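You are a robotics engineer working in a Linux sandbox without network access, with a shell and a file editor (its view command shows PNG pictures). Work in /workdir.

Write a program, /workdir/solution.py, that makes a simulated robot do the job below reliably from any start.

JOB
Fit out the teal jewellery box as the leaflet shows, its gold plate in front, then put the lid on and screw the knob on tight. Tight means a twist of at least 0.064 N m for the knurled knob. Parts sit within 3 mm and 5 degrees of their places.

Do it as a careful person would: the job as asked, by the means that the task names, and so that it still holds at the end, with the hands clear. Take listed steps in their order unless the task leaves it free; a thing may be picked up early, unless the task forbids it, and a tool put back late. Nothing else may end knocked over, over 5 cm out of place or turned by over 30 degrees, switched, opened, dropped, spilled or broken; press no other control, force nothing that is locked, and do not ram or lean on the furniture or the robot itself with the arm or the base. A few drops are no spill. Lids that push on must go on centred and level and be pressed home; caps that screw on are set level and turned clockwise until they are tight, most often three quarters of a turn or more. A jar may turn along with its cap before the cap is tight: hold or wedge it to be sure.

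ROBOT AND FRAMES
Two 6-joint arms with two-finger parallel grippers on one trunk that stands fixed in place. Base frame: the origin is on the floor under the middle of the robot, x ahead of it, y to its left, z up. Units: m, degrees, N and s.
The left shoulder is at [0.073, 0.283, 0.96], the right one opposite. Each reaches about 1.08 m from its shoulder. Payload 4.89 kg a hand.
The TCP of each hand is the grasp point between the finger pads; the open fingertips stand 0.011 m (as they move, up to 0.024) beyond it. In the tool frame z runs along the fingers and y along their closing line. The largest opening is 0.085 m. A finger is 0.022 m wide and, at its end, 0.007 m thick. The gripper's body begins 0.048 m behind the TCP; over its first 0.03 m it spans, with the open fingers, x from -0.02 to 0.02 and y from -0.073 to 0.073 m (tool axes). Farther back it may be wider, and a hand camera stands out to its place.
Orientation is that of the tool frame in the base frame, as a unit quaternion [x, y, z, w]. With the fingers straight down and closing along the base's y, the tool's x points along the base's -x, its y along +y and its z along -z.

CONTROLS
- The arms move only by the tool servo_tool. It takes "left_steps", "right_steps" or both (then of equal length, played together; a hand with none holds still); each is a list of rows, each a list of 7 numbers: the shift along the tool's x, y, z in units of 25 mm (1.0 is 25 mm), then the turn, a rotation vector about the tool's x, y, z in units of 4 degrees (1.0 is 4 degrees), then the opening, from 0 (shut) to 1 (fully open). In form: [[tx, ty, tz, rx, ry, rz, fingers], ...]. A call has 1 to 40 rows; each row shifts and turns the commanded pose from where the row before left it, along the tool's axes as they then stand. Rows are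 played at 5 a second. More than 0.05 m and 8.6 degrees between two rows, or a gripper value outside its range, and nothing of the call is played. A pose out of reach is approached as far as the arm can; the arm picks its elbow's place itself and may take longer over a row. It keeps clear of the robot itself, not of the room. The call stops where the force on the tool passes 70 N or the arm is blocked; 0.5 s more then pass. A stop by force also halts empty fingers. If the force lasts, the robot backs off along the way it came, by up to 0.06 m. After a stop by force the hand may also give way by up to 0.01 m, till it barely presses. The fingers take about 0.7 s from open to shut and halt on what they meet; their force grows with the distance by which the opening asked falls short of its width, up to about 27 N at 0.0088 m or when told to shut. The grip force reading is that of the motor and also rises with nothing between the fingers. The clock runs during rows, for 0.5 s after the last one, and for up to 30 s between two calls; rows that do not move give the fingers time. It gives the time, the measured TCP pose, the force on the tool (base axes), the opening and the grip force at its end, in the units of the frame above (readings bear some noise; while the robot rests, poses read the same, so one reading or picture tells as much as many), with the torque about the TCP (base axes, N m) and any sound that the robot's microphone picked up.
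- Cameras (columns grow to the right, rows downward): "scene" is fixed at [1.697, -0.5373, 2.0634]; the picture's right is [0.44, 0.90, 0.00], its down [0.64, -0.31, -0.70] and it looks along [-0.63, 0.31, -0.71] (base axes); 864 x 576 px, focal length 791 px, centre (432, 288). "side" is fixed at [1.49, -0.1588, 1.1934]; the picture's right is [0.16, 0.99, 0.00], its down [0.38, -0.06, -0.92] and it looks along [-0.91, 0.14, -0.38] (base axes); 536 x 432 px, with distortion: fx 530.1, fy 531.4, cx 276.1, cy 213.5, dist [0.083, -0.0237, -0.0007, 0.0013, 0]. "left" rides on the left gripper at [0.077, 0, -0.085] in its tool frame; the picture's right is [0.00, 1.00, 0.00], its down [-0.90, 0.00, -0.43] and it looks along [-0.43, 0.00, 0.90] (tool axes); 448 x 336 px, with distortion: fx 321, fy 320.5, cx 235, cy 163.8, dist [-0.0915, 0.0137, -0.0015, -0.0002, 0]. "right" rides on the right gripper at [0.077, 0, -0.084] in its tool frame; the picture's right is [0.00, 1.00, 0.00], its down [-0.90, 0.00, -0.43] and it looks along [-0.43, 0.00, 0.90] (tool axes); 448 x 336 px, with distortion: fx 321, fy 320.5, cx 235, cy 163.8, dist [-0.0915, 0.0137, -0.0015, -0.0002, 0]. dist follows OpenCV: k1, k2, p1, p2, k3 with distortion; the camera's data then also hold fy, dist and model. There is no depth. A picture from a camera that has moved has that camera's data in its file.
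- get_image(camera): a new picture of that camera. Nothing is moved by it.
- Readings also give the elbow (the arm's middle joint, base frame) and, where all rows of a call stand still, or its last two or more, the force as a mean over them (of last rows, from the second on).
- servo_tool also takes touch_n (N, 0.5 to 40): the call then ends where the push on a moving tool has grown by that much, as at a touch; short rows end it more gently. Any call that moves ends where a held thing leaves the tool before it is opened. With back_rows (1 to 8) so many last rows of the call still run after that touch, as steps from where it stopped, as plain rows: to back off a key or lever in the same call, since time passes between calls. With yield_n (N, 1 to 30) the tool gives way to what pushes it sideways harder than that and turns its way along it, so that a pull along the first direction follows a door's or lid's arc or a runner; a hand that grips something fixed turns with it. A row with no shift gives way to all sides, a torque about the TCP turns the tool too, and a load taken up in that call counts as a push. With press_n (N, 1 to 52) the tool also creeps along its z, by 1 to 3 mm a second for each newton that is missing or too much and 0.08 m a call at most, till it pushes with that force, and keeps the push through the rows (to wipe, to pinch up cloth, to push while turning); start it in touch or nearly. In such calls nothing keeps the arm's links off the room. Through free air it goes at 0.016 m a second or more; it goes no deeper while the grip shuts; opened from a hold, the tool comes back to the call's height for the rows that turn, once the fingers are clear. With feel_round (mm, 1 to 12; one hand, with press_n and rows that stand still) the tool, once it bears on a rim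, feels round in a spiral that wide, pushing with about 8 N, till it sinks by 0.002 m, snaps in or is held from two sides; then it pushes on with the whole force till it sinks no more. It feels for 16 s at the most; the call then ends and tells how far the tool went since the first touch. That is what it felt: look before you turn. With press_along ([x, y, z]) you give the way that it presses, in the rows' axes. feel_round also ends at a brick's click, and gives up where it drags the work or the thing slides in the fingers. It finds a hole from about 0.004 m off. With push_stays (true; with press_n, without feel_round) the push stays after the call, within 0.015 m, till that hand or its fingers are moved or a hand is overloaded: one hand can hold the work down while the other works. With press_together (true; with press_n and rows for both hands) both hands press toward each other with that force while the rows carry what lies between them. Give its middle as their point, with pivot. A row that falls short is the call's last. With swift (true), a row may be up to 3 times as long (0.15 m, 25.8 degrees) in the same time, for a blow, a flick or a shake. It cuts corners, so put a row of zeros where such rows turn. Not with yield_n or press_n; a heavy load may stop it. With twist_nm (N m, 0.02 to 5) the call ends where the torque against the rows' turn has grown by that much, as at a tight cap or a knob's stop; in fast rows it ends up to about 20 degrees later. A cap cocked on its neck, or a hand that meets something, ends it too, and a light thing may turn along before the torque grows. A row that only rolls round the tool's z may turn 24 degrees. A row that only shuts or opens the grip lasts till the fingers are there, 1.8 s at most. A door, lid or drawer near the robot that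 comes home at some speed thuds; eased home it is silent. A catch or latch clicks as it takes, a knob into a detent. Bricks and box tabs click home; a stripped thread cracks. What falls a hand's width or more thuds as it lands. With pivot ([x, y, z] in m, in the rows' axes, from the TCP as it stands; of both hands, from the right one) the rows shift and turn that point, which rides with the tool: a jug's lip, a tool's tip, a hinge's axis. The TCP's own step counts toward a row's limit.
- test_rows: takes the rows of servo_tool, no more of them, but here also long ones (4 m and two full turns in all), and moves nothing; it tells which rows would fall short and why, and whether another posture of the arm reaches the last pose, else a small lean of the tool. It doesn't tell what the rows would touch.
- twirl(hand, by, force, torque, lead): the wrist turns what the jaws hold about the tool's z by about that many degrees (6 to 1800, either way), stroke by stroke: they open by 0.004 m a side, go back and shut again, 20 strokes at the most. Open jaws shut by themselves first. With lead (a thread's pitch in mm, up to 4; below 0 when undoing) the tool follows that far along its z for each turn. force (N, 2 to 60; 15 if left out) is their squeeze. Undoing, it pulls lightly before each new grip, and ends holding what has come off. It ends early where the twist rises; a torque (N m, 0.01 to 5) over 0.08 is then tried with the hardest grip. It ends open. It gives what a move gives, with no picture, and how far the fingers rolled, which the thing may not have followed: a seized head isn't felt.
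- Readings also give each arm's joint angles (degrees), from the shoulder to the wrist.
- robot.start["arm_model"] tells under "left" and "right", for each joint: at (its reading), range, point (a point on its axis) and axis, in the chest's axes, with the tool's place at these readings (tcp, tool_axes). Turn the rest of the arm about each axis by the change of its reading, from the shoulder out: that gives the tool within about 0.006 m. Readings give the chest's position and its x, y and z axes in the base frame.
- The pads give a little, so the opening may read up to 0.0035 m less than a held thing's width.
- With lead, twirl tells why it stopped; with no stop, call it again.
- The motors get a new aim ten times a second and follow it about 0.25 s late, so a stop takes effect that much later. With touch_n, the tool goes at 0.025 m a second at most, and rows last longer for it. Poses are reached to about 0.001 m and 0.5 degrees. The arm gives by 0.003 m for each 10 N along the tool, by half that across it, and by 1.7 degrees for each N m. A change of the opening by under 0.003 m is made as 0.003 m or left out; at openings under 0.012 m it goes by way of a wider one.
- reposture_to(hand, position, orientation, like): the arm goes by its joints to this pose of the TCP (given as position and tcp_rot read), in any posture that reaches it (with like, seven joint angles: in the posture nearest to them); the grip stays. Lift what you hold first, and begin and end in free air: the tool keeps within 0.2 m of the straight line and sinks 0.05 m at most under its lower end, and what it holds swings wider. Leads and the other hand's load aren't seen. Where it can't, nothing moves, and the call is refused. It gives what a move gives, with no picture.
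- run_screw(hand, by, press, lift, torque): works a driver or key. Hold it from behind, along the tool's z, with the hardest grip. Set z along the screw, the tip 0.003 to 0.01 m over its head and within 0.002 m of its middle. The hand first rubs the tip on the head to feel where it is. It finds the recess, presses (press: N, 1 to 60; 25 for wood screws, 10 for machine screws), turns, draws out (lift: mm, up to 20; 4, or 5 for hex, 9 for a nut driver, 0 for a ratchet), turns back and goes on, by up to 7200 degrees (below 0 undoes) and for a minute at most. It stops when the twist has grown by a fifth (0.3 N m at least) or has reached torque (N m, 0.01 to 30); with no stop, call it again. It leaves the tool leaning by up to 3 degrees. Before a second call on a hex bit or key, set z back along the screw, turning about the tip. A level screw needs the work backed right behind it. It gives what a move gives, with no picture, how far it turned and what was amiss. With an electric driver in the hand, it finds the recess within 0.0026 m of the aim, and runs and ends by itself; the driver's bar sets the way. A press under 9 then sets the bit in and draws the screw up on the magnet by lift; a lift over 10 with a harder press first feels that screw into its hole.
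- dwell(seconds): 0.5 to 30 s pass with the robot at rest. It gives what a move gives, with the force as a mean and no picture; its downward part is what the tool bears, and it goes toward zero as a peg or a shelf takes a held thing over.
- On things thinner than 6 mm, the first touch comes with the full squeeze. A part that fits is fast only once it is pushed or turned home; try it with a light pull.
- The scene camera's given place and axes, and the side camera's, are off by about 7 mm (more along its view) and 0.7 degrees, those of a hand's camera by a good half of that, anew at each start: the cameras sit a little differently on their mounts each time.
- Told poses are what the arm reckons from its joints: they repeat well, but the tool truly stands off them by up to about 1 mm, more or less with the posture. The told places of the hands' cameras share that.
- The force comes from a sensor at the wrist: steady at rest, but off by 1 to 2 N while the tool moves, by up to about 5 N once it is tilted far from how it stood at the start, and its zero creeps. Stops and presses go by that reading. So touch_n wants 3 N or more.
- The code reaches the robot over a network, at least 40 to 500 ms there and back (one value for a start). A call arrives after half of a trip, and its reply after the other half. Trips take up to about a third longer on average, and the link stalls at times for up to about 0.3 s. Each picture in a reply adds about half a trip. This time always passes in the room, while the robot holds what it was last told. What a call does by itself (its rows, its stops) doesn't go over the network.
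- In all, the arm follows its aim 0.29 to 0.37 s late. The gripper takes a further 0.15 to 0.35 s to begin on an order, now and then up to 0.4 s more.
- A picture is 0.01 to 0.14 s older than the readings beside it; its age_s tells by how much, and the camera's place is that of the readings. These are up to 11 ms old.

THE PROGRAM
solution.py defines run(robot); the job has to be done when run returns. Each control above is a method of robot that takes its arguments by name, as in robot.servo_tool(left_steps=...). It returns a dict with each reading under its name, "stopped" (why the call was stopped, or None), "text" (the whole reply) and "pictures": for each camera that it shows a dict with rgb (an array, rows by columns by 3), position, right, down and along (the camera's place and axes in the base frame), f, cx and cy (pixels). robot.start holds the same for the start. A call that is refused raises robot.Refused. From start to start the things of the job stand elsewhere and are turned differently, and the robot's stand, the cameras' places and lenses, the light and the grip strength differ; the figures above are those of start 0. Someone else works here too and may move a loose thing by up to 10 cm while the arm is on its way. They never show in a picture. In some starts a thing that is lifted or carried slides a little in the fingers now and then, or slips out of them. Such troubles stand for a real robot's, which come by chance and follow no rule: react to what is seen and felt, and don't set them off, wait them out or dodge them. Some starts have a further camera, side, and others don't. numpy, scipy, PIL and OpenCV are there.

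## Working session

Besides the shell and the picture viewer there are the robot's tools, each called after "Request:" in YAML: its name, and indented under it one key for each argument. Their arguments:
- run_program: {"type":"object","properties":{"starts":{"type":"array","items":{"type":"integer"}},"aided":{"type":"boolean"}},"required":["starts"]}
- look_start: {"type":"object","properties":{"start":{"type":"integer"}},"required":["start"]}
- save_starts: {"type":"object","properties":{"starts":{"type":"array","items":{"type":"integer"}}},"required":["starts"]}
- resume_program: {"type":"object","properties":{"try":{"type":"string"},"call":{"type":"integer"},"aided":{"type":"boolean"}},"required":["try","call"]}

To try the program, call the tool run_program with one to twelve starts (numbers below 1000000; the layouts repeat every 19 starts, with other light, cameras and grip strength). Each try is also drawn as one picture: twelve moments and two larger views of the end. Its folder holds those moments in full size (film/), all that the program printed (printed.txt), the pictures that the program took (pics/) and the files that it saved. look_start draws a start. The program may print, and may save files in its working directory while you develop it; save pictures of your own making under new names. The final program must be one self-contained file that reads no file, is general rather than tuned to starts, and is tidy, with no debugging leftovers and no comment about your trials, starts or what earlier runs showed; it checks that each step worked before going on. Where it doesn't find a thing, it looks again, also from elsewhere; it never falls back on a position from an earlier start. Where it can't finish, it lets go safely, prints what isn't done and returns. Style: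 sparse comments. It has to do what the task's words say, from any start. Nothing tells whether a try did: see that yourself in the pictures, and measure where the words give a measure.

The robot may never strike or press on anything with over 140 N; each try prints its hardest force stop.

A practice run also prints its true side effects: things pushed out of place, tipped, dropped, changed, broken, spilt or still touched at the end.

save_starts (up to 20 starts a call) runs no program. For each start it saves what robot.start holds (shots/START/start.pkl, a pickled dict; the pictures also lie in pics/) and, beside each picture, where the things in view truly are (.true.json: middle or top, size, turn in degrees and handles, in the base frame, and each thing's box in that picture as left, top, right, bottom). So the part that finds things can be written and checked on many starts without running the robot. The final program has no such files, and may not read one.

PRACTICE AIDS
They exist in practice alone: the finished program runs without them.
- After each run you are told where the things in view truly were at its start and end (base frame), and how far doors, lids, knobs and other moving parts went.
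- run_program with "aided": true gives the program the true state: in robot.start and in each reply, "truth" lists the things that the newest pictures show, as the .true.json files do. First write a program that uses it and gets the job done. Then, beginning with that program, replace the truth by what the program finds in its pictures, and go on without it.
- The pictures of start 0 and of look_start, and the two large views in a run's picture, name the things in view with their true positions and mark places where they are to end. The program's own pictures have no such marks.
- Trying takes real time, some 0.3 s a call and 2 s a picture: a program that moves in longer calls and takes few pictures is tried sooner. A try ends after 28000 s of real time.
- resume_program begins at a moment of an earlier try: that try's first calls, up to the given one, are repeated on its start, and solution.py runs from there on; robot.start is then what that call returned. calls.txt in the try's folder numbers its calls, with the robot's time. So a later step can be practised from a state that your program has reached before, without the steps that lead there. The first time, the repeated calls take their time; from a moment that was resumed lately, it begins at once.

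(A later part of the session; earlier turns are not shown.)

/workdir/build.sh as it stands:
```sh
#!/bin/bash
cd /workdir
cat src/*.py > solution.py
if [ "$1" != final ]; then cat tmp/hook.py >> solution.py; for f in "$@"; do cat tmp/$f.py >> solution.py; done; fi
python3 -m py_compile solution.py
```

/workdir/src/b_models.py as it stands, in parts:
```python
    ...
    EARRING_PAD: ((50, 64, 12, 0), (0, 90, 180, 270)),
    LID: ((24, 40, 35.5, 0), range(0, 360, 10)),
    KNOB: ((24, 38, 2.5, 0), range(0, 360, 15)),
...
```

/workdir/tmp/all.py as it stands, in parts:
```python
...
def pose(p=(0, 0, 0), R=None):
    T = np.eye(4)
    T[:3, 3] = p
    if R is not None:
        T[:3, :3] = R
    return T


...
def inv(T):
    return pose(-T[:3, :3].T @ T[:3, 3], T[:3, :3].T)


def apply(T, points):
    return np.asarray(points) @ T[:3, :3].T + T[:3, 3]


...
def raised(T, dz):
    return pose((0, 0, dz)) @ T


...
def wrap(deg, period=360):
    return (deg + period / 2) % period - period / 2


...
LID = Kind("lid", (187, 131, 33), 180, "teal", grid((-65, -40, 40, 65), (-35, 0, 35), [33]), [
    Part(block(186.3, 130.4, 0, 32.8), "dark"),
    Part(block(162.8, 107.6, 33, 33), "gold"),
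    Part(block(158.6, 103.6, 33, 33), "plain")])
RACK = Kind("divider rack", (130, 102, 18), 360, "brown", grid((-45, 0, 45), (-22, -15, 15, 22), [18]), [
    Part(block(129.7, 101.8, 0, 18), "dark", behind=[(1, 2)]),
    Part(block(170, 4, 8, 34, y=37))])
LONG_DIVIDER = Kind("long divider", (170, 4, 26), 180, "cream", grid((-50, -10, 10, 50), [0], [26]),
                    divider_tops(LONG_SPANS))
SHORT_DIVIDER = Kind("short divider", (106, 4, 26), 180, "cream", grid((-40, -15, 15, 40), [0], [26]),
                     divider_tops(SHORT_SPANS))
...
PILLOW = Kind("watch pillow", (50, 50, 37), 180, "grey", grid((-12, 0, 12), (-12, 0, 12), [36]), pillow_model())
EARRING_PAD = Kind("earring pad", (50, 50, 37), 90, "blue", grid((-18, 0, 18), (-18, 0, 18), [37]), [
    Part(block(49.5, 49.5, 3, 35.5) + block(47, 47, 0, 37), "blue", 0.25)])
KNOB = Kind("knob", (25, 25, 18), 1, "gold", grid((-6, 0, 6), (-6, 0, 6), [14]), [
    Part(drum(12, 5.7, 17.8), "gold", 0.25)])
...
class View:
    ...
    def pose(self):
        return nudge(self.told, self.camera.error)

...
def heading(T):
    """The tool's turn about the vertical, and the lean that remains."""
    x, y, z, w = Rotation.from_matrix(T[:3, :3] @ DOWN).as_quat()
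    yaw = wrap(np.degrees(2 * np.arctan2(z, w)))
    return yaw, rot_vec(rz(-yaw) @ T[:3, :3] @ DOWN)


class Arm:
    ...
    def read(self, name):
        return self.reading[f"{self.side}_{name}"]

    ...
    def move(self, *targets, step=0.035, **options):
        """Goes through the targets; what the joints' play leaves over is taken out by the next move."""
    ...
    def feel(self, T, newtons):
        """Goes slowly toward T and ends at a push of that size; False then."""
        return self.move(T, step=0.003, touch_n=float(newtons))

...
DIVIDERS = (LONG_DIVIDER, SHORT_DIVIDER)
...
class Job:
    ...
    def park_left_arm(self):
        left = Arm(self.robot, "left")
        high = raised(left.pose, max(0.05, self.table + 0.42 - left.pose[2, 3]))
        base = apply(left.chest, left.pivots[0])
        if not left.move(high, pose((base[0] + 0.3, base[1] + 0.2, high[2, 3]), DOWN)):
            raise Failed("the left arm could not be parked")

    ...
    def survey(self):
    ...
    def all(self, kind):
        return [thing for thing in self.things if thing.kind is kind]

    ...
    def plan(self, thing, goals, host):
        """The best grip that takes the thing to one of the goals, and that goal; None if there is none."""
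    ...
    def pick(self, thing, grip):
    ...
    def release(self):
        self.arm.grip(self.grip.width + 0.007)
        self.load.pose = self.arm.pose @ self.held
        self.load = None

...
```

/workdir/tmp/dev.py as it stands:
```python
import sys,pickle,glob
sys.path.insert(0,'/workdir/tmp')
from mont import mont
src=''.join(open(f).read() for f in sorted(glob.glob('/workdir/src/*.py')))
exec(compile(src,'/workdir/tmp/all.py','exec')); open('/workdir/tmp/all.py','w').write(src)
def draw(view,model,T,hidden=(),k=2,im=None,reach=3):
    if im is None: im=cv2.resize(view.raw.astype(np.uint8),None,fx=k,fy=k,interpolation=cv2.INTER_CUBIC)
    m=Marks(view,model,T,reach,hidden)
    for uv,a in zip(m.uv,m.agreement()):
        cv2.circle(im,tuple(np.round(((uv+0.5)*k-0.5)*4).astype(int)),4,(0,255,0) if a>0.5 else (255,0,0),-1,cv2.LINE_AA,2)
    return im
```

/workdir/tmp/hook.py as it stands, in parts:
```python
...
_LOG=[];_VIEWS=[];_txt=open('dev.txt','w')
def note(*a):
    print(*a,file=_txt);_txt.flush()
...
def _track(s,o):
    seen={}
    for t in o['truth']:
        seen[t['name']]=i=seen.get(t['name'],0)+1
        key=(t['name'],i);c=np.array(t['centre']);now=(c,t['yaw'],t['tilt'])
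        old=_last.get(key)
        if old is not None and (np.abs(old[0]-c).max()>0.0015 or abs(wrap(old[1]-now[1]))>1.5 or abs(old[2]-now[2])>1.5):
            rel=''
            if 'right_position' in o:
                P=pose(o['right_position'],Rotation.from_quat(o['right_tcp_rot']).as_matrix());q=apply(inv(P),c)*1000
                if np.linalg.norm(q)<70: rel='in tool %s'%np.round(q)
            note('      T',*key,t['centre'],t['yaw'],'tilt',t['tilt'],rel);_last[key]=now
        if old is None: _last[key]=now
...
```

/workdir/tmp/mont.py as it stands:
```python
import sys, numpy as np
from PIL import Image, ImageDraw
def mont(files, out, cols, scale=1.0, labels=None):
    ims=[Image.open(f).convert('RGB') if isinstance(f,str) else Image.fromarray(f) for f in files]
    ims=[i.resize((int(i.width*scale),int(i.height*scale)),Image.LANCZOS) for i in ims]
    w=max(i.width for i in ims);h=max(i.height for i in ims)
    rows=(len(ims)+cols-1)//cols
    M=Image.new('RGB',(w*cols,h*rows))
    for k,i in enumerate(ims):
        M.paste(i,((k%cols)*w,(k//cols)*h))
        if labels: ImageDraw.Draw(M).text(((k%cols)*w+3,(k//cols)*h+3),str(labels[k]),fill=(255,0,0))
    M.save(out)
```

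View /workdir/tmp/o.png

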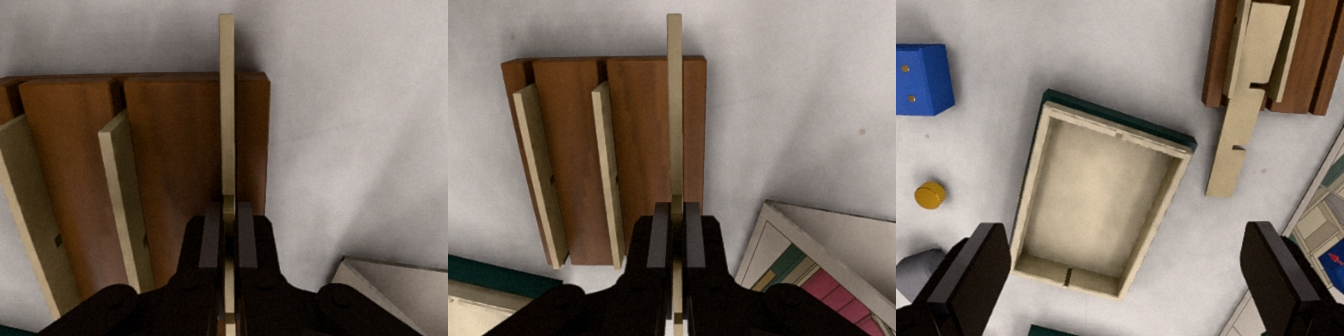

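```bash
cd /workdir && grep 'T long' runs/011_start0/dev.txt | head -12; cat > tmp/x_slip.py <<'E'
def _dev(robot):
    job=Job(robot);job.park_left_arm();job.survey();arm=job.arm
    job.fence=1
    job.picture=lambda p=job.picture,c={}: c.setdefault(0,None) or p()
    job.check_load=lambda v:None
    def rel(name):
        o=_LOG[-1][2];best=None
        for t in o['truth']:
            if t['name']==name:
                q=apply(inv(arm.pose),t['centre'])*1000
                if best is None or np.linalg.norm(q)<np.linalg.norm(best[0]): best=(q,t['tilt'],round(wrap(t['yaw']-heading(arm.pose)[0],180)),t['centre'],t['yaw'])
        return best
    order=[EARRING_PAD,LONG_DIVIDER,PILLOW,SHORT_DIVIDER,KNOB,LID]
    for kind,name in zip(order,('earring pad','long divider','watch pillow','short divider','knurled knob','teal box lid')):
        thing=job.all(kind)[0]
        for rep in range(2):
            try:
                home=thing.pose.copy()
                grip,_=job.plan(thing,[home],job.all(RACK)[0] if kind in DIVIDERS else thing)
                job.pick(thing,grip)
                A=arm.aim.copy();last=None;out=[]
                for i in range(9):
                    r=rel(name)
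                    if last is None or np.abs(r[0]-last[0]).max()>1.6 or abs(r[1]-last[1])>1: out.append((i,np.round(r[0]).tolist(),r[1],r[2]));last=r
                    if arm.width<grip.width-0.002: out.append('OUT');break
                    d=np.array([-0.05,-0.03,0]) if home[0,3]>0.6 else np.array([0.05,-0.03,0])
                    if i<8: arm.move(pose(d*((i+1)%2))@A)
                note('SLIP',name,out)
                if out[-1]=='OUT':
                    job.load=None;arm.move(raised(arm.aim,0.04));job.things.remove(thing);break
                arm.feel(home@inv(job.held),4);job.release();arm.move(raised(arm.aim,0.03))
            except Mishap as e:
                note('SLIP',name,'mishap',e);job.load=None;arm.grip(0.07 if kind not in DIVIDERS else 0.016);arm.move(raised(arm.aim,0.05));break
E
./build.sh x_slip
```

```text
      T long divider 1 [0.42, 0.19, 0.815] 16.0 tilt 1 in tool [-10.  -0.  24.]
      T long divider 1 [0.632, 0.067, 0.792] 0.0 tilt 2 in tool [-10.   0.  28.]
      T long divider 1 [0.634, 0.067, 0.789] 1.0 tilt 1 in tool [-10.  -0.  28.]
      T long divider 1 [0.634, 0.068, 0.782] 0.0 tilt 1 in tool [-10.   1.  28.]
      T long divider 1 [0.63, 0.067, 0.78] 0.0 tilt 1 in tool [-10.  -0.  28.]
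      T long divider 1 [0.631, 0.068, 0.776] 1.0 tilt 2 in tool [-10.   0.  27.]
      T long divider 1 [0.631, 0.068, 0.758] 0.0 tilt 0 in tool [-10.   0.  28.]
      T long divider 1 [0.631, 0.066, 0.758] 1.0 tilt 0 in tool [ 18. -27.  50.]
      T long divider 1 [0.632, 0.064, 0.758] 1.0 tilt 1 in tool [17. 27. 45.]
```

Request:
run_program:
  starts: [0,1,2,3]
  aided: true

```text
start 0: the program ran to its end; ended at 355 s after 199 calls; force stops 0; side effects: none; picture: runs/013_start0/film.png
truly, at the start (base frame, m): teal jewellery box middle [0.633, 0.068, 0.756], turned 1.0 degrees; long divider middle [0.421, 0.19, 0.761], turned 16.0 degrees; short divider middle [0.441, 0.119, 0.761], turned 16.0 degrees; short divider middle [0.431, 0.155, 0.761], turned 16.0 degrees; ring pad middle [0.369, -0.014, 0.758], turned 22.0 degrees; ring pad middle [0.923, -0.021, 0.758], turned -179.0 degrees; watch pillow middle [0.776, -0.076, 0.758], turned 130.0 degrees; earring pad middle [0.563, -0.103, 0.758], turned -163.0 degrees; teal box lid middle [0.926, 0.112, 0.763], turned 0.0 degrees; knurled knob middle [0.673, -0.081, 0.749], turned 37.0 degrees; leaflet middle [0.631, 0.36, 0.873], turned 4.0 degrees; divider rack middle [0.431, 0.155, 0.749], turned 16.0 degrees
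truly, at the end (base frame, m): teal jewellery box middle [0.633, 0.068, 0.756], turned 1.0 degrees; long divider middle [0.415, 0.21, 0.752], turned 16.0 degrees; short divider middle [0.441, 0.119, 0.761], turned 16.0 degrees; short divider middle [0.431, 0.155, 0.761], turned 16.0 degrees; ring pad middle [0.369, -0.014, 0.758], turned 22.0 degrees; ring pad middle [0.923, -0.021, 0.758], turned -179.0 degrees; watch pillow middle [0.776, -0.076, 0.758], turned 130.0 degrees; earring pad middle [0.564, -0.102, 0.758], turned -163.0 degrees; teal box lid middle [0.926, 0.112, 0.763], turned 0.0 degrees; knurled knob middle [0.674, -0.081, 0.749], turned 37.0 degrees; blue sweet tin middle [1.205, 0.09, 0.76], turned 0.0 degrees; leaflet middle [0.631, 0.36, 0.873], turned 4.0 degrees; red gift tray left inner wall middle [1.307, 0.07, 0.741], turned to 0.0 degrees (shut 90.0, open 0.0)
truly, parts that move: red gift tray left inner wall turns from 90 (shut) to 0 (open) degrees: 0 at the start, 0 to 0 on the way, 0 at the end
Traceback (most recent call last):
  File "solution.py", line 1061, in run
    try: _dev(r) if '_dev' in globals() else _run(r)
         ~~~~^^^
  File "solution.py", line 1085, in _dev
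    job.pick(thing,grip)
    ~~~~~~~~^^^^^^^^^^^^
  File "solution.py", line 862, in pick
    self.travel(backed(thing.pose @ grip.tool, 0.05))
    ~~~~~~~~~~~^^^^^^^^^^^^^^^^^^^^^^^^^^^^^^^^^^^^^^
  File "solution.py", line 815, in travel
    if not self.arm.move(A, *route, T):
           ~~~~~~~~~~~~~^^^^^^^^^^^^^^
  File "solution.py", line 657, in move
    done = self.play(rows + [[0] * 6], **options)
  File "solution.py", line 645, in play
    self.reading = self.robot.servo_tool(**{f"{self.side}_steps": rows[first:first + 40]}, **options)
                   ~~~~~~~~~~~~~~~~~~~~~^^^^^^^^^^^^^^^^^^^^^^^^^^^^^^^^^^^^^^^^^^^^^^^^^^^^^^^^^^^^^
  File "solution.py", line 1041, in g
    if 'truth' in o: _track(s,o)
                     ~~~~~~^^^^^
  File "solution.py", line 1049, in _track
    key=(t['name'],i);c=np.array(t['centre']);now=(c,t['yaw'],t['tilt'])
                                                     ~^^^^^^^
KeyError: 'yaw'

start 1: the program ran to its end; ended at 129 s after 67 calls; force stops 0; side effects: none; picture: runs/013_start1/film.png
truly, at the start (base frame, m): teal jewellery box middle [0.6, 0.024, 0.756], turned -179.0 degrees; long divider middle [0.38, 0.167, 0.761], turned -13.0 degrees; short divider middle [0.364, 0.095, 0.761], turned -13.0 degrees; short divider middle [0.372, 0.131, 0.761], turned -13.0 degrees; ring pad middle [0.521, 0.15, 0.758], turned -18.0 degrees; ring pad middle [0.775, -0.09, 0.758], turned -114.0 degrees; watch pillow middle [0.859, -0.136, 0.758], turned 155.0 degrees; earring pad middle [0.404, 0.003, 0.758], turned 153.0 degrees; teal box lid middle [0.854, 0.079, 0.763], turned 9.0 degrees; knurled knob middle [0.698, -0.143, 0.749], turned -158.0 degrees; leaflet middle [0.655, 0.336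, 0.873], turned -3.0 degrees; divider rack middle [0.372, 0.131, 0.749], turned -13.0 degrees
truly, at the end (base frame, m): teal jewellery box middle [0.6, 0.024, 0.756], turned -179.0 degrees; long divider middle [0.38, 0.167, 0.761], turned -12.0 degrees; short divider middle [0.364, 0.095, 0.761], turned -12.0 degrees; short divider middle [0.372, 0.131, 0.761], turned -12.0 degrees; ring pad middle [0.521, 0.15, 0.758], turned -18.0 degrees; ring pad middle [0.775, -0.09, 0.758], turned -114.0 degrees; watch pillow middle [0.859, -0.136, 0.758], turned 155.0 degrees; earring pad middle [0.444, -0.022, 0.758], turned 153.0 degrees; teal box lid middle [0.854, 0.079, 0.763], turned 9.0 degrees; knurled knob middle [0.698, -0.143, 0.749], turned -158.0 degrees; blue sweet tin middle [1.155, 0.04, 0.76], turned 0.0 degrees; red gift tray left inner wall middle [1.257, 0.02, 0.741], turned to 0.0 degrees (shut 90.0, open 0.0)
truly, parts that move: red gift tray left inner wall turns from 90 (shut) to 0 (open) degrees: 0 at the start, 0 to 0 on the way, 0 at the end
Traceback (most recent call last):
  File "solution.py", line 1061, in run
    try: _dev(r) if '_dev' in globals() else _run(r)
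         ~~~~^^^
  File "solution.py", line 1085, in _dev
    job.pick(thing,grip)
    ~~~~~~~~^^^^^^^^^^^^
  File "solution.py", line 862, in pick
    self.travel(backed(thing.pose @ grip.tool, 0.05))
    ~~~~~~~~~~~^^^^^^^^^^^^^^^^^^^^^^^^^^^^^^^^^^^^^^
  File "solution.py", line 815, in travel
    if not self.arm.move(A, *route, T):
           ~~~~~~~~~~~~~^^^^^^^^^^^^^^
  File "solution.py", line 657, in move
    done = self.play(rows + [[0] * 6], **options)
  File "solution.py", line 645, in play
    self.reading = self.robot.servo_tool(**{f"{self.side}_steps": rows[first:first + 40]}, **options)
                   ~~~~~~~~~~~~~~~~~~~~~^^^^^^^^^^^^^^^^^^^^^^^^^^^^^^^^^^^^^^^^^^^^^^^^^^^^^^^^^^^^^
  File "solution.py", line 1041, in g
    if 'truth' in o: _track(s,o)
                     ~~~~~~^^^^^
  File "solution.py", line 1049, in _track
    key=(t['name'],i);c=np.array(t['centre']);now=(c,t['yaw'],t['tilt'])
                                                     ~^^^^^^^
KeyError: 'yaw'

start 2: the program ran to its end; ended at 363 s after 214 calls; force stops 0; side effects: none; picture: runs/013_start2/film.png
truly, at the start (base frame, m): teal jewellery box middle [0.631, 0.049, 0.756], turned -2.0 degrees; long divider middle [0.376, 0.15, 0.761], turned 0.0 degrees; short divider middle [0.376, 0.076, 0.761], turned 0.0 degrees; short divider middle [0.376, 0.113, 0.761], turned 0.0 degrees; ring pad middle [0.474, -0.024, 0.758], turned 66.0 degrees; ring pad middle [0.961, -0.102, 0.758], turned 76.0 degrees; watch pillow middle [0.801, -0.092, 0.758], turned -131.0 degrees; earring pad middle [0.39, -0.142, 0.758], turned -154.0 degrees; teal box lid middle [0.864, 0.094, 0.763], turned 2.0 degrees; knurled knob middle [0.662, -0.076, 0.749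], turned 101.0 degrees; leaflet middle [0.549, 0.315, 0.873], turned -9.0 degrees; divider rack middle [0.376, 0.113, 0.749], turned 0.0 degrees
truly, at the end (base frame, m): teal jewellery box middle [0.631, 0.049, 0.756], turned -2.0 degrees; long divider middle [0.375, 0.136, 0.76], turned 0.0 degrees; short divider middle [0.376, 0.038, 0.742], turned 0.0 degrees; short divider middle [0.376, 0.11, 0.761], turned 0.0 degrees; ring pad middle [0.474, -0.024, 0.758], turned 66.0 degrees; ring pad middle [0.961, -0.102, 0.758], turned 76.0 degrees; watch pillow middle [0.802, -0.093, 0.758], turned -132.0 degrees; earring pad middle [0.391, -0.144, 0.758], turned -154.0 degrees; teal box lid middle [0.864, 0.094, 0.763], turned 2.0 degrees; knurled knob middle [0.664, -0.076, 0.749], turned 102.0 degrees; blue sweet tin middle [1.155, 0.04, 0.76], turned 0.0 degrees; leaflet middle [0.549, 0.315, 0.873], turned -9.0 degrees; red gift tray left inner wall middle [1.257, 0.02, 0.741], turned to 0.0 degrees (shut 90.0, open 0.0); red gift tray left wall top middle [1.285, 0.02, 0.741], turned to 0.0 degrees (shut 90.0, open 0.0)
truly, parts that move: red gift tray left inner wall turns from 90 (shut) to 0 (open) degrees: 0 at the start, 0 to 0 on the way, 0 at the end; red gift tray left wall top turns from 90 (shut) to 0 (open) degrees: 0 at the start, 0 to 0 on the way, 0 at the end
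Traceback (most recent call last):
  File "solution.py", line 1061, in run
    try: _dev(r) if '_dev' in globals() else _run(r)
         ~~~~^^^
  File "solution.py", line 1085, in _dev
    job.pick(thing,grip)
    ~~~~~~~~^^^^^^^^^^^^
  File "solution.py", line 862, in pick
    self.travel(backed(thing.pose @ grip.tool, 0.05))
    ~~~~~~~~~~~^^^^^^^^^^^^^^^^^^^^^^^^^^^^^^^^^^^^^^
  File "solution.py", line 815, in travel
    if not self.arm.move(A, *route, T):
           ~~~~~~~~~~~~~^^^^^^^^^^^^^^
  File "solution.py", line 657, in move
    done = self.play(rows + [[0] * 6], **options)
  File "solution.py", line 645, in play
    self.reading = self.robot.servo_tool(**{f"{self.side}_steps": rows[first:first + 40]}, **options)
                   ~~~~~~~~~~~~~~~~~~~~~^^^^^^^^^^^^^^^^^^^^^^^^^^^^^^^^^^^^^^^^^^^^^^^^^^^^^^^^^^^^^
  File "solution.py", line 1041, in g
    if 'truth' in o: _track(s,o)
                     ~~~~~~^^^^^
  File "solution.py", line 1049, in _track
    key=(t['name'],i);c=np.array(t['centre']);now=(c,t['yaw'],t['tilt'])
                                                     ~^^^^^^^
KeyError: 'yaw'

start 3: the program ran to its end; ended at 404 s after 222 calls; force stops 0; side effects: jb lid is still touched; picture: runs/013_start3/film.png
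truly, at the start (base frame, m): teal jewellery box middle [0.614, 0.106, 0.756], turned 7.0 degrees; long divider middle [0.401, 0.205, 0.761], turned -29.0 degrees; short divider middle [0.365, 0.141, 0.761], turned -29.0 degrees; short divider middle [0.383, 0.173, 0.761], turned -29.0 degrees; ring pad middle [0.376, -0.095, 0.758], turned -76.0 degrees; ring pad middle [0.947, -0.041, 0.758], turned 103.0 degrees; watch pillow middle [0.78, -0.118, 0.758], turned 100.0 degrees; earring pad middle [0.686, -0.108, 0.758], turned 44.0 degrees; teal box lid middle [0.87, 0.153, 0.763], turned 158.0 degrees; knurled knob middle [0.655, -0.036, 0.749], turned 45.0 degrees; leaflet middle [0.614, 0.395, 0.873], turned 0.0 degrees; divider rack middle [0.383, 0.173, 0.749], turned -29.0 degrees
truly, at the end (base frame, m): teal jewellery box middle [0.614, 0.106, 0.756], turned 7.0 degrees; long divider middle [0.401, 0.206, 0.761], turned -29.0 degrees; short divider middle [0.365, 0.141, 0.761], turned -29.0 degrees; short divider middle [0.383, 0.173, 0.761], turned -29.0 degrees; ring pad middle [0.376, -0.095, 0.758], turned -76.0 degrees; ring pad middle [0.947, -0.041, 0.758], turned 103.0 degrees; watch pillow middle [0.779, -0.118, 0.758], turned 100.0 degrees; earring pad middle [0.686, -0.108, 0.758], turned 43.0 degrees; teal box lid middle [0.868, 0.152, 0.842], turned 158.0 degrees; knurled knob middle [0.654, -0.036, 0.749], turned 43.0 degrees; blue sweet tin middle [1.155, 0.09, 0.76], turned 0.0 degrees; leaflet middle [0.614, 0.395, 0.873], turned 0.0 degrees
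```

```bash
cd /workdir && sed -i "s/now=(c,t\['yaw'\],t\['tilt'\])/now=(c,t.get('yaw',0),t.get('tilt',0))/; s/note('      T',\*key,t\['centre'\],t\['yaw'\],'tilt',t\['tilt'\],rel)/note('      T',*key,t['centre'],now[1],'tilt',now[2],rel)/" tmp/hook.py; for s in 0 1 2 3; do echo == $s; grep -E "^SLIP" runs/013_start$s/dev.txt | cut -c1-250; done; grep -E "refit lid|load|plan" runs/013_start3/dev.txt | tail -4;  grep -A12 "refit lid" runs/013_start3/dev.txt | head -14 | cut -c1-200
```

```text
== 0
SLIP earring pad [(0, [-0.0, 0.0, 14.0], 0, -90), (3, [-1.0, 0.0, 21.0], 0, -90)]
SLIP earring pad [(0, [-2.0, -0.0, 21.0], 0, -90), (3, [-2.0, 0.0, 25.0], 2, 89)]
SLIP long divider [(0, [-11.0, 0.0, 22.0], 0, 0)]
SLIP long divider mishap the long divider is not where it was
SLIP watch pillow [(0, [1.0, -0.0, 16.0], 1, -90)]
SLIP watch pillow [(0, [2.0, -0.0, 14.0], 1, -89), (4, [1.0, 0.0, 20.0], 1, 90)]
SLIP short divider [(0, [18.0, 0.0, 23.0], 0, 0)]
SLIP short divider [(0, [19.0, -0.0, 23.0], 0, 0)]
SLIP knurled knob [(0, [-0.0, -0.0, 18.0], 0, -30)]
SLIP knurled knob [(0, [0.0, 1.0, 19.0], 0, -30)]
== 1
SLIP earring pad [(0, [-1.0, 0.0, 14.0], 0, -90), (8, [3.0, -46.0, 77.0], 0, -90), 'OUT']
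SLIP long divider [(0, [-13.0, 0.0, 24.0], 0, 1), (3, [-13.0, -0.0, 26.0], 1, 1)]
SLIP long divider mishap the long divider is not in the grip
== 2
SLIP earring pad [(0, [2.0, 0.0, 14.0], 0, 0)]
SLIP earring pad [(0, [0.0, 0.0, 15.0], 0, 0)]
SLIP long divider [(0, [-11.0, 0.0, 24.0], 0, 0)]
SLIP long divider [(0, [-10.0, 0.0, 23.0], 0, 0)]
SLIP watch pillow [(0, [0.0, 1.0, 16.0], 2, -1)]
SLIP watch pillow [(0, [0.0, 1.0, 15.0], 2, -1)]
SLIP short divider [(0, [17.0, 0.0, 24.0], 0, 0)]
SLIP short divider [(0, [17.0, 0.0, 33.0], 2, 0)]
SLIP knurled knob [(0, [-0.0, 1.0, 18.0], 0, 35)]
SLIP knurled knob [(0, [-1.0, 1.0, 19.0], 1, 36)]
== 3
SLIP earring pad [(0, [0.0, -0.0, 15.0], 0, 1)]
SLIP earring pad [(0, [2.0, -0.0, 14.0], 0, 0)]
SLIP long divider [(0, [-12.0, 1.0, 22.0], 0, 0)]
SLIP long divider [(0, [-13.0, 0.0, 33.0], 2, 0)]
SLIP watch pillow [(0, [1.0, -1.0, 15.0], 2, 0)]
SLIP watch pillow [(0, [1.0, 0.0, 16.0], 2, -90)]
SLIP short divider [(0, [16.0, -0.0, 24.0], 0, 0)]
SLIP short divider [(0, [16.0, -0.0, 33.0], 1, 0)]
SLIP knurled knob [(0, [0.0, 0.0, 17.0], 0, -41)]
SLIP knurled knob [(0, [1.0, 0.0, 19.0], 0, -27)]
SLIP teal box lid [(0, [13.0, 0.0, 36.0], 0, -81), 'OUT']
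   plan (0, 85, 85) 0.6
   plan (0, 70, 70) 0.0
   plan (-20, 58, 58) 20.5
   refit lid (-0.3 -0.8 0.0 | 0.0 0.0 -0.0) 0.87 0.87
   refit lid (-0.3 -0.8 0.0 | 0.0 0.0 -0.0) 0.87 0.87
#216 t=395.1 r servo n=2  [0.8648, 0.1448, 0.828] F [0.4, -0.3, 1.0] M [0.0, 0.04, -0.02] w 0.0401 0.0 
#217 t=398.5 r servo n=13 {'touch_n': 6.0} [0.8707, 0.1534, 0.8019] F [0.4, -0.2, 1.4] M [-0.03, 0.06, -0.01] w 0.0401 0.1 
#218 t=400.3 r servo n=2  [0.8708, 0.1532, 0.802] F [0.0, -0.1, 1.8] M [-0.03, 0.17, 0.02] w 0.0216 25.9 
#219 pic right
#220 t=402.4 r servo n=4  [0.8684, 0.1518, 0.8803] F [0.0, 0.0, -0.5] M [0.0, -0.02, -0.03] w 0.0216 25.5 
      T teal box lid 1 [0.868, 0.151, 0.842] 158.0 tilt 0 in tool [14. -0. 36.]
#221 pic right
SLIP teal box lid [(0, [13.0, 0.0, 36.0], 0, -81), 'OUT']
#222 t=403.8 r servo n=3  [0.8685, 0.1518, 0.8803] F [0.4, -0.1, -0.6] M [0.01, 0.05, -0.01] w 0.0216 25.8 right hand out of reach, approached as far as the arm can: row 1 (row 1: joint 3 at its end (
cpu 13.443705177
```

```bash
cd /workdir && python3 - <<'E'
exec(open('tmp/dev.py').read())
fs=sorted(glob.glob('runs/013_start3/pics/*_right.png'))
ims=[cv2.imread(f)[...,::-1] for f in fs[-3:]]
mont(ims+[cv2.resize(i[110:260,135:335],None,fx=2.24,fy=2.24,interpolation=cv2.INTER_CUBIC) for i in ims],'tmp/o.png',3,1)
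E
sed -i 's/LID: ((24, 40, 35.5, 0)/LID: ((22, 40, 35.5, 0)/' src/b_models.py; ./build.sh
```

```text
(no output)
```

View /workdir/tmp/o.png

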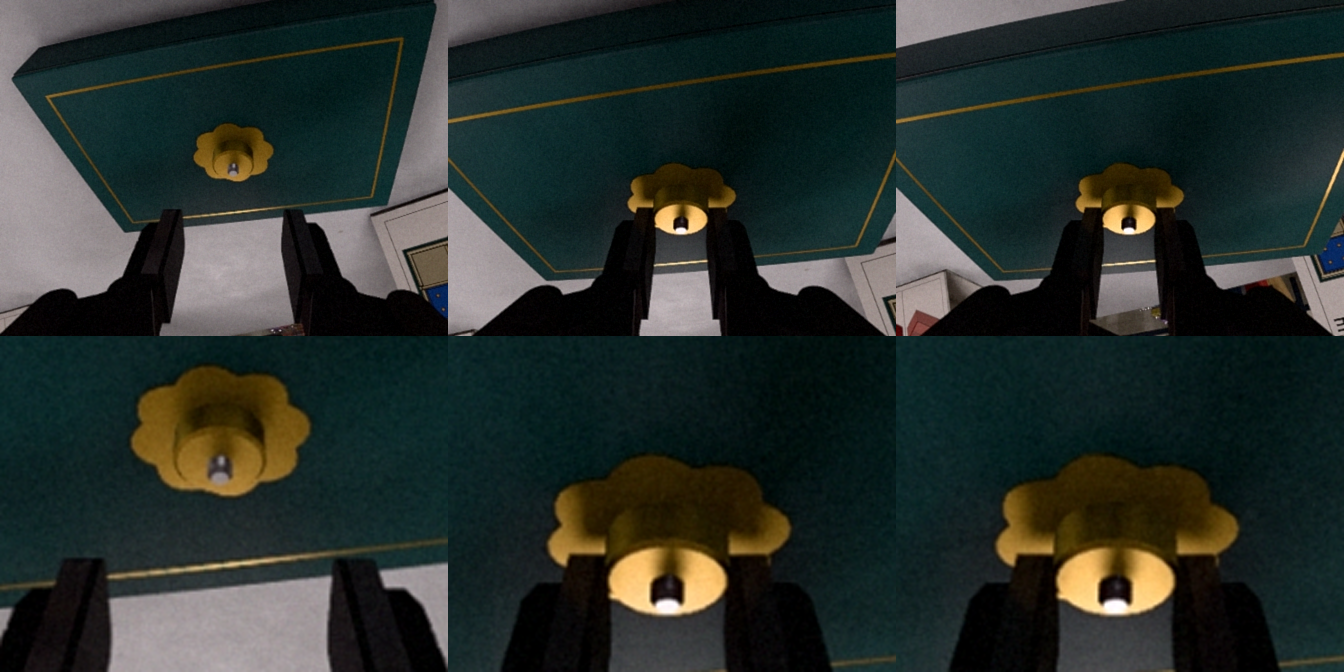

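Request:
run_program:
  starts: [3]
  aided: true

```text
start 3: the program ran to its end; ended at 351 s after 186 calls; force stops 0; side effects: jb knob is still touched; picture: runs/014_start3/film.png
truly, at the start (base frame, m): teal jewellery box middle [0.614, 0.106, 0.756], turned 7.0 degrees; long divider middle [0.401, 0.205, 0.761], turned -29.0 degrees; short divider middle [0.365, 0.141, 0.761], turned -29.0 degrees; short divider middle [0.383, 0.173, 0.761], turned -29.0 degrees; ring pad middle [0.376, -0.095, 0.758], turned -76.0 degrees; ring pad middle [0.947, -0.041, 0.758], turned 103.0 degrees; watch pillow middle [0.78, -0.118, 0.758], turned 100.0 degrees; earring pad middle [0.686, -0.108, 0.758], turned 44.0 degrees; teal box lid middle [0.87, 0.153, 0.763], turned 158.0 degrees; knurled knob middle [0.655, -0.036, 0.749], turned 45.0 degrees; leaflet middle [0.614, 0.395, 0.873], turned 0.0 degrees; divider rack middle [0.383, 0.173, 0.749], turned -29.0 degrees
truly, at the end (base frame, m): teal jewellery box middle [0.614, 0.104, 0.756], turned 7.0 degrees; long divider middle [0.615, 0.105, 0.758], turned -173.0 degrees; short divider middle [0.587, 0.102, 0.758], turned -83.0 degrees; short divider middle [0.642, 0.108, 0.758], turned -83.0 degrees; ring pad middle [0.555, 0.126, 0.763], turned 7.0 degrees; ring pad middle [0.563, 0.069, 0.763], turned -173.0 degrees; watch pillow middle [0.617, 0.077, 0.763], turned 7.0 degrees; earring pad middle [0.666, 0.139, 0.763], turned 97.0 degrees; teal box lid middle [0.614, 0.104, 0.781], turned -173.0 degrees; knurled knob middle [0.614, 0.104, 0.813], turned 45.0 degrees; divider rack middle [0.385, 0.175, 0.749], turned -29.0 degrees; leaflet middle [0.614, 0.395, 0.873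], turned 0.0 degrees
truly, parts that move: red gift tray left inner wall turns from 90 (shut) to 0 (open) degrees: 0 at the start, 0 to 0 on the way, 0 at the end; red gift tray left wall top turns from 90 (shut) to 0 (open) degrees: 0 at the start, 0 to 0 on the way, 0 at the end; red gift tray left front ear turns from 90 (shut) to 0 (open) degrees: 0 at the start, 0 to 0 on the way, 0 at the end; red gift tray left outer wall turns from 90 (shut) to 0 (open) degrees: 0 at the start, 0 to 0 on the way, 0 at the end; red gift tray left back ear turns from 90 (shut) to 0 (open) degrees: 0 at the start, 0 to 0 on the way, 0 at the end
```

```bash
cd /workdir && awk '/===== ring/,0' runs/014_start3/dev.txt | grep -v '^#' | grep -v '^      T' | cut -c1-150; tail -22 runs/014_start3/dev.txt | grep -E '^#|  T' | cut -c1-200; python3 - <<'E'
exec(open('tmp/dev.py').read())
fs=sorted(glob.glob('runs/014_start3/pics/*_right.png'))
mont(fs[-6:],'tmp/o.png',3,1)
E
```

```text
===== ring pad (376.7 -93.5 739.5 | 0.0 0.0 103.6)
   plan (0, 14, 97) 1.7
   refit ring pad (-1.1 -0.1 0.0 | 0.0 0.0 0.1) 0.91 0.91
   load (0.0 1.1 1.0 | 0.2 -0.0 -0.0) 0.87
   load (0.2 0.7 0.8 | 0.3 0.0 -0.0) 0.93
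   load (-0.3 1.4 1.7 | 0.4 -0.1 -0.0) 0.93
   refit box (-0.3 -0.9 0.0 | 0.0 0.0 -0.3) 0.96 0.0
   peck 0 0 above 17.5 (0.5 -0.1 17.5 | -0.1 -0.4 0.2)
   press 0.4
===== ring pad (947.2 -40.4 739.5 | 0.0 0.0 103.3)
   plan (-20, 13, 97) 21.7
   refit ring pad (-0.5 -1.1 0.0 | 0.0 0.0 -0.1) 0.83 0.83
   load (0.4 2.7 2.4 | 2.9 0.0 -0.1) 0.9
   load (0.0 -0.0 -0.2 | 0.5 -0.1 -0.0) 0.95
   load (-0.4 -2.8 -1.4 | -4.2 -0.1 0.1) 0.8
   refit box (0.1 0.2 0.0 | 0.0 0.0 0.0) 0.93 0.93
   peck 0 0 above 16.6 (-0.6 -0.2 16.6 | 0.0 0.1 0.0)
   press 0.3
===== watch pillow (779.9 -117.9 740.0 | 0.0 0.0 -80.3)
   plan (0, 100, 7) 1.9
   refit watch pillow (-0.4 0.3 0.0 | 0.0 0.0 -0.1) 0.9 0.9
   load (1.4 0.4 1.8 | -0.1 -0.4 -0.0) 0.77
   load (-0.3 0.3 -0.6 | -0.1 -1.6 -0.1) 0.88
   load (-0.3 -0.4 -0.4 | 0.0 -1.7 -0.0) 0.75
   refit box (-1.1 -0.1 0.0 | 0.0 0.0 -0.2) 0.99 0.99
   peck 0 0 above 18.2 (0.1 0.0 18.2 | -0.1 0.0 -0.2)
   press -0.4
===== earring pad (685.9 -107.8 740.0 | 0.0 0.0 43.6)
   plan (0, 44, 97) 1.1
   refit earring pad (0.3 -0.3 0.0 | 0.0 0.0 -0.1) 0.95 0.95
   load (-0.7 0.1 0.6 | 0.0 -0.0 -0.0) 0.94
   load (0.1 -0.2 -0.1 | 0.0 -0.2 0.0) 0.99
   load (-1.1 -0.7 0.4 | 0.1 -0.0 -0.0) 0.95
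   refit box (1.4 0.4 0.0 | 0.0 0.0 0.2) 0.94 0.0
   peck 0 0 above 16.7 (0.1 -0.0 16.7 | -0.2 -0.2 0.0)
   press 0.4
===== lid (869.9 153.4 740.1 | 0.0 0.0 158.3)
   plan (-20, 58, 87) 20.6
   refit lid (-0.3 -0.8 0.0 | 0.0 0.0 -0.0) 0.9 0.9
   load (-0.2 0.4 0.6 | 0.2 0.3 0.1) 0.85
   load (0.2 -0.1 0.2 | -0.1 -0.1 0.0) 0.85
   load (-0.2 0.4 0.2 | 0.0 -0.1 0.2) 0.86
   peck 0 0 above -0.3 (0.0 0.2 -0.3 | 0.0 0.1 -0.1)
===== knob (654.7 -35.5 740.2 | 0.0 0.0 18.0)
   plan (0, 78, 67) 0.3
   refit knob (0.3 -0.2 0.0 | 0.0 0.0 0.0) 0.98 0.98
   load (0.4 -0.3 0.6 | -0.0 0.4 0.0) 0.97
   load (0.3 -0.1 0.9 | 0.0 0.3 0.0) 0.98
   load (-0.1 0.5 1.1 | -0.1 0.1 -0.0) 0.38
   refit lid (-0.3 0.2 0.0 | 0.0 0.0 0.2) 0.79 0.79
knob at (-0.0 -0.0 45.7 | 0.0 0.0 -168.9)
cpu 14.662905567
#176 t=336.4 r servo n=2  [0.6551, -0.0355, 0.7938] F [-0.8, 0.0, 0.6] M [0.0, -0.09, -0.01] w 0.0379 0.1 
#177 t=339.8 r servo n=13 {'touch_n': 6.0} [0.655, -0.0353, 0.7664] F [-0.6, -0.2, -0.1] M [0.03, -0.12, -0.03] w 0.0379 0.0 
#178 t=341.4 r servo n=2  [0.655, -0.0353, 0.7665] F [-0.3, 0.1, 0.0] M [0.01, -0.08, -0.03] w 0.0247 25.9 
#179 pic right
#180 t=343.4 r servo n=4  [0.6549, -0.0355, 0.843] F [-0.2, -0.4, -0.4] M [0.06, -0.04, -0.03] w 0.0247 25.8 
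      T knurled knob 1 [0.655, -0.036, 0.826] 45.0 tilt 0 in tool [ 0. -0. 17.]
#181 pic right
#182 t=346.6 r servo n=10  [0.6142, 0.1051, 0.8425] F [-0.4, -0.2, -0.2] M [0.03, -0.07, -0.02] w 0.0247 25.5 
      T knurled knob 1 [0.614, 0.105, 0.825] 45.0 tilt 0 in tool [ 0.  0. 18.]
#183 pic right
#184 t=348.3 r servo n=2  [0.6143, 0.1053, 0.836] F [-0.1, 0.1, -0.3] M [-0.01, -0.03, 0.0] w 0.0247 26.1 
      T knurled knob 1 [0.614, 0.105, 0.819] 45.0 tilt 0 in tool [ 0.  0. 17.]
#185 t=350.2 r servo n=8 {'touch_n': 5.0} [0.6141, 0.1049, 0.831] F [-0.8, -0.1, 0.6] M [0.04, -0.12, -0.02] w 0.0247 25.8 stopped in row 6 (right hand): the force on the tool changed by as much as wa
      T knurled knob 1 [0.614, 0.104, 0.813] 45.0 tilt 0 in tool [ 1. -0. 18.]
#186 pic right
```

View /workdir/tmp/o.png

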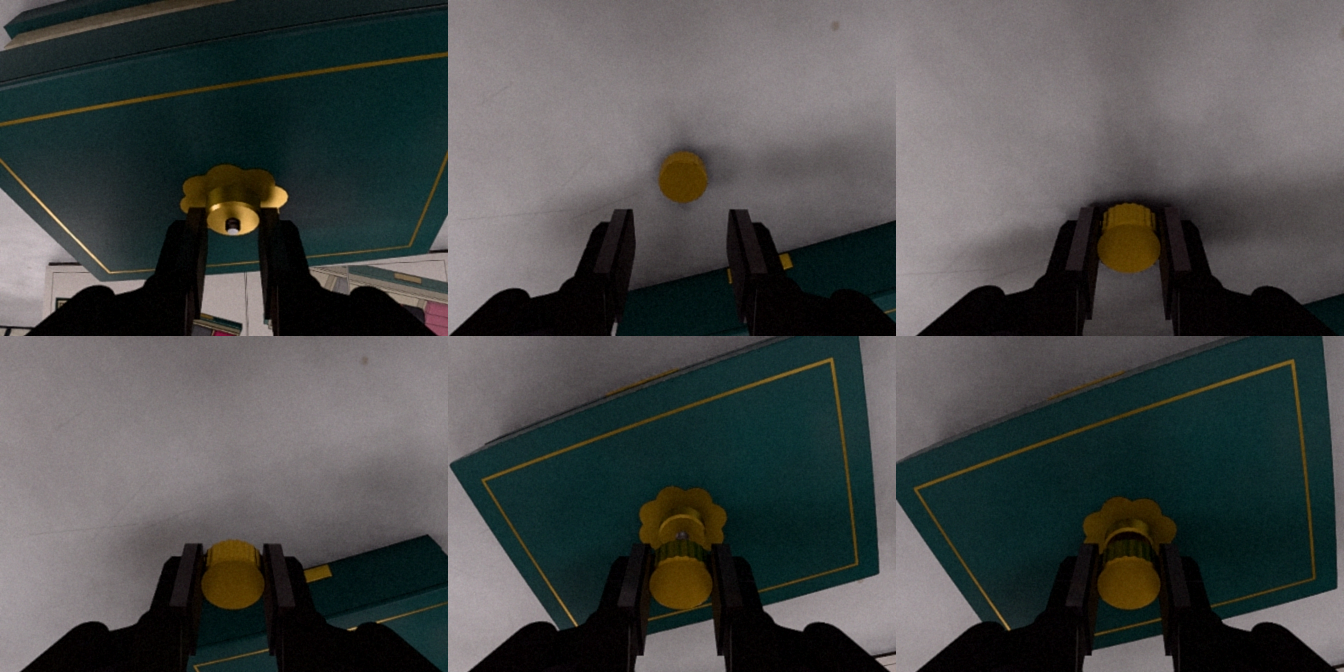

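```bash
cd /workdir && cat > tmp/x_knob.py <<'E'
def _dev(robot):
    def tr(o):
        note('   ',[(t['name'][:8],t['centre'],t.get('yaw'),t.get('tilt')) for t in o['truth'] if t['name'] in('knurled knob','teal jewellery box','teal box lid')],o['right_joint angles'][-1])
    o=robot.servo_tool(right_steps=[[0]*7]*3,press_n=5.0);tr(o)
    for i in range(6):
        o=robot.servo_tool(right_steps=[[0,0,0,0,0,2.5,0]]*3+[[0]*7]*2,press_n=5.0);tr(o)
    for k in range(3):
        o=robot.servo_tool(right_steps=[[0,0,0,0,0,0,0.42]]*3);tr(o)
        o=robot.servo_tool(right_steps=[[0,0,0,0,0,-5,0.42]]*9);tr(o)
        o=robot.servo_tool(right_steps=[[0]*7]*3);tr(o)
        for i in range(6):
            o=robot.servo_tool(right_steps=[[0,0,0,0,0,2.5,0]]*3+[[0]*7]*2,press_n=5.0,twist_nm=0.1);tr(o)
            if o['stopped']: robot.get_image(camera='right');note([t for t in o['truth'] if 'knob' in t['name']]);return
E
./build.sh x_knob
```

```text
(no output)
```

Request:
resume_program:
  try: "runs/014_start3"
  call: 185
  aided: true

```text
start 3: the program ran to its end; ended at 417 s after 34 calls; force stops 0; side effects: jb knob is still touched; picture: runs/015_start3/film.png
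truly, at the start (base frame, m): teal jewellery box middle [0.614, 0.106, 0.756], turned 7.0 degrees; long divider middle [0.401, 0.205, 0.761], turned -29.0 degrees; short divider middle [0.365, 0.141, 0.761], turned -29.0 degrees; short divider middle [0.383, 0.173, 0.761], turned -29.0 degrees; ring pad middle [0.376, -0.095, 0.758], turned -76.0 degrees; ring pad middle [0.947, -0.041, 0.758], turned 103.0 degrees; watch pillow middle [0.78, -0.118, 0.758], turned 100.0 degrees; earring pad middle [0.686, -0.108, 0.758], turned 44.0 degrees; teal box lid middle [0.87, 0.153, 0.763], turned 158.0 degrees; knurled knob middle [0.655, -0.036, 0.749], turned 45.0 degrees; leaflet middle [0.614, 0.395, 0.873], turned 0.0 degrees; divider rack middle [0.383, 0.173, 0.749], turned -29.0 degrees
truly, at the end (base frame, m): teal jewellery box middle [0.614, 0.104, 0.756], turned 7.0 degrees; long divider middle [0.615, 0.105, 0.758], turned -173.0 degrees; short divider middle [0.587, 0.102, 0.758], turned -83.0 degrees; short divider middle [0.642, 0.108, 0.758], turned -83.0 degrees; ring pad middle [0.555, 0.126, 0.763], turned 7.0 degrees; ring pad middle [0.563, 0.069, 0.763], turned -173.0 degrees; watch pillow middle [0.617, 0.078, 0.763], turned 7.0 degrees; earring pad middle [0.666, 0.139, 0.763], turned 97.0 degrees; teal box lid middle [0.614, 0.105, 0.781], turned -173.0 degrees; knurled knob middle [0.614, 0.105, 0.811], turned 45.0 degrees; divider rack middle [0.385, 0.175, 0.749], turned -29.0 degrees; leaflet middle [0.614, 0.395, 0.873], turned 0.0 degrees
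```

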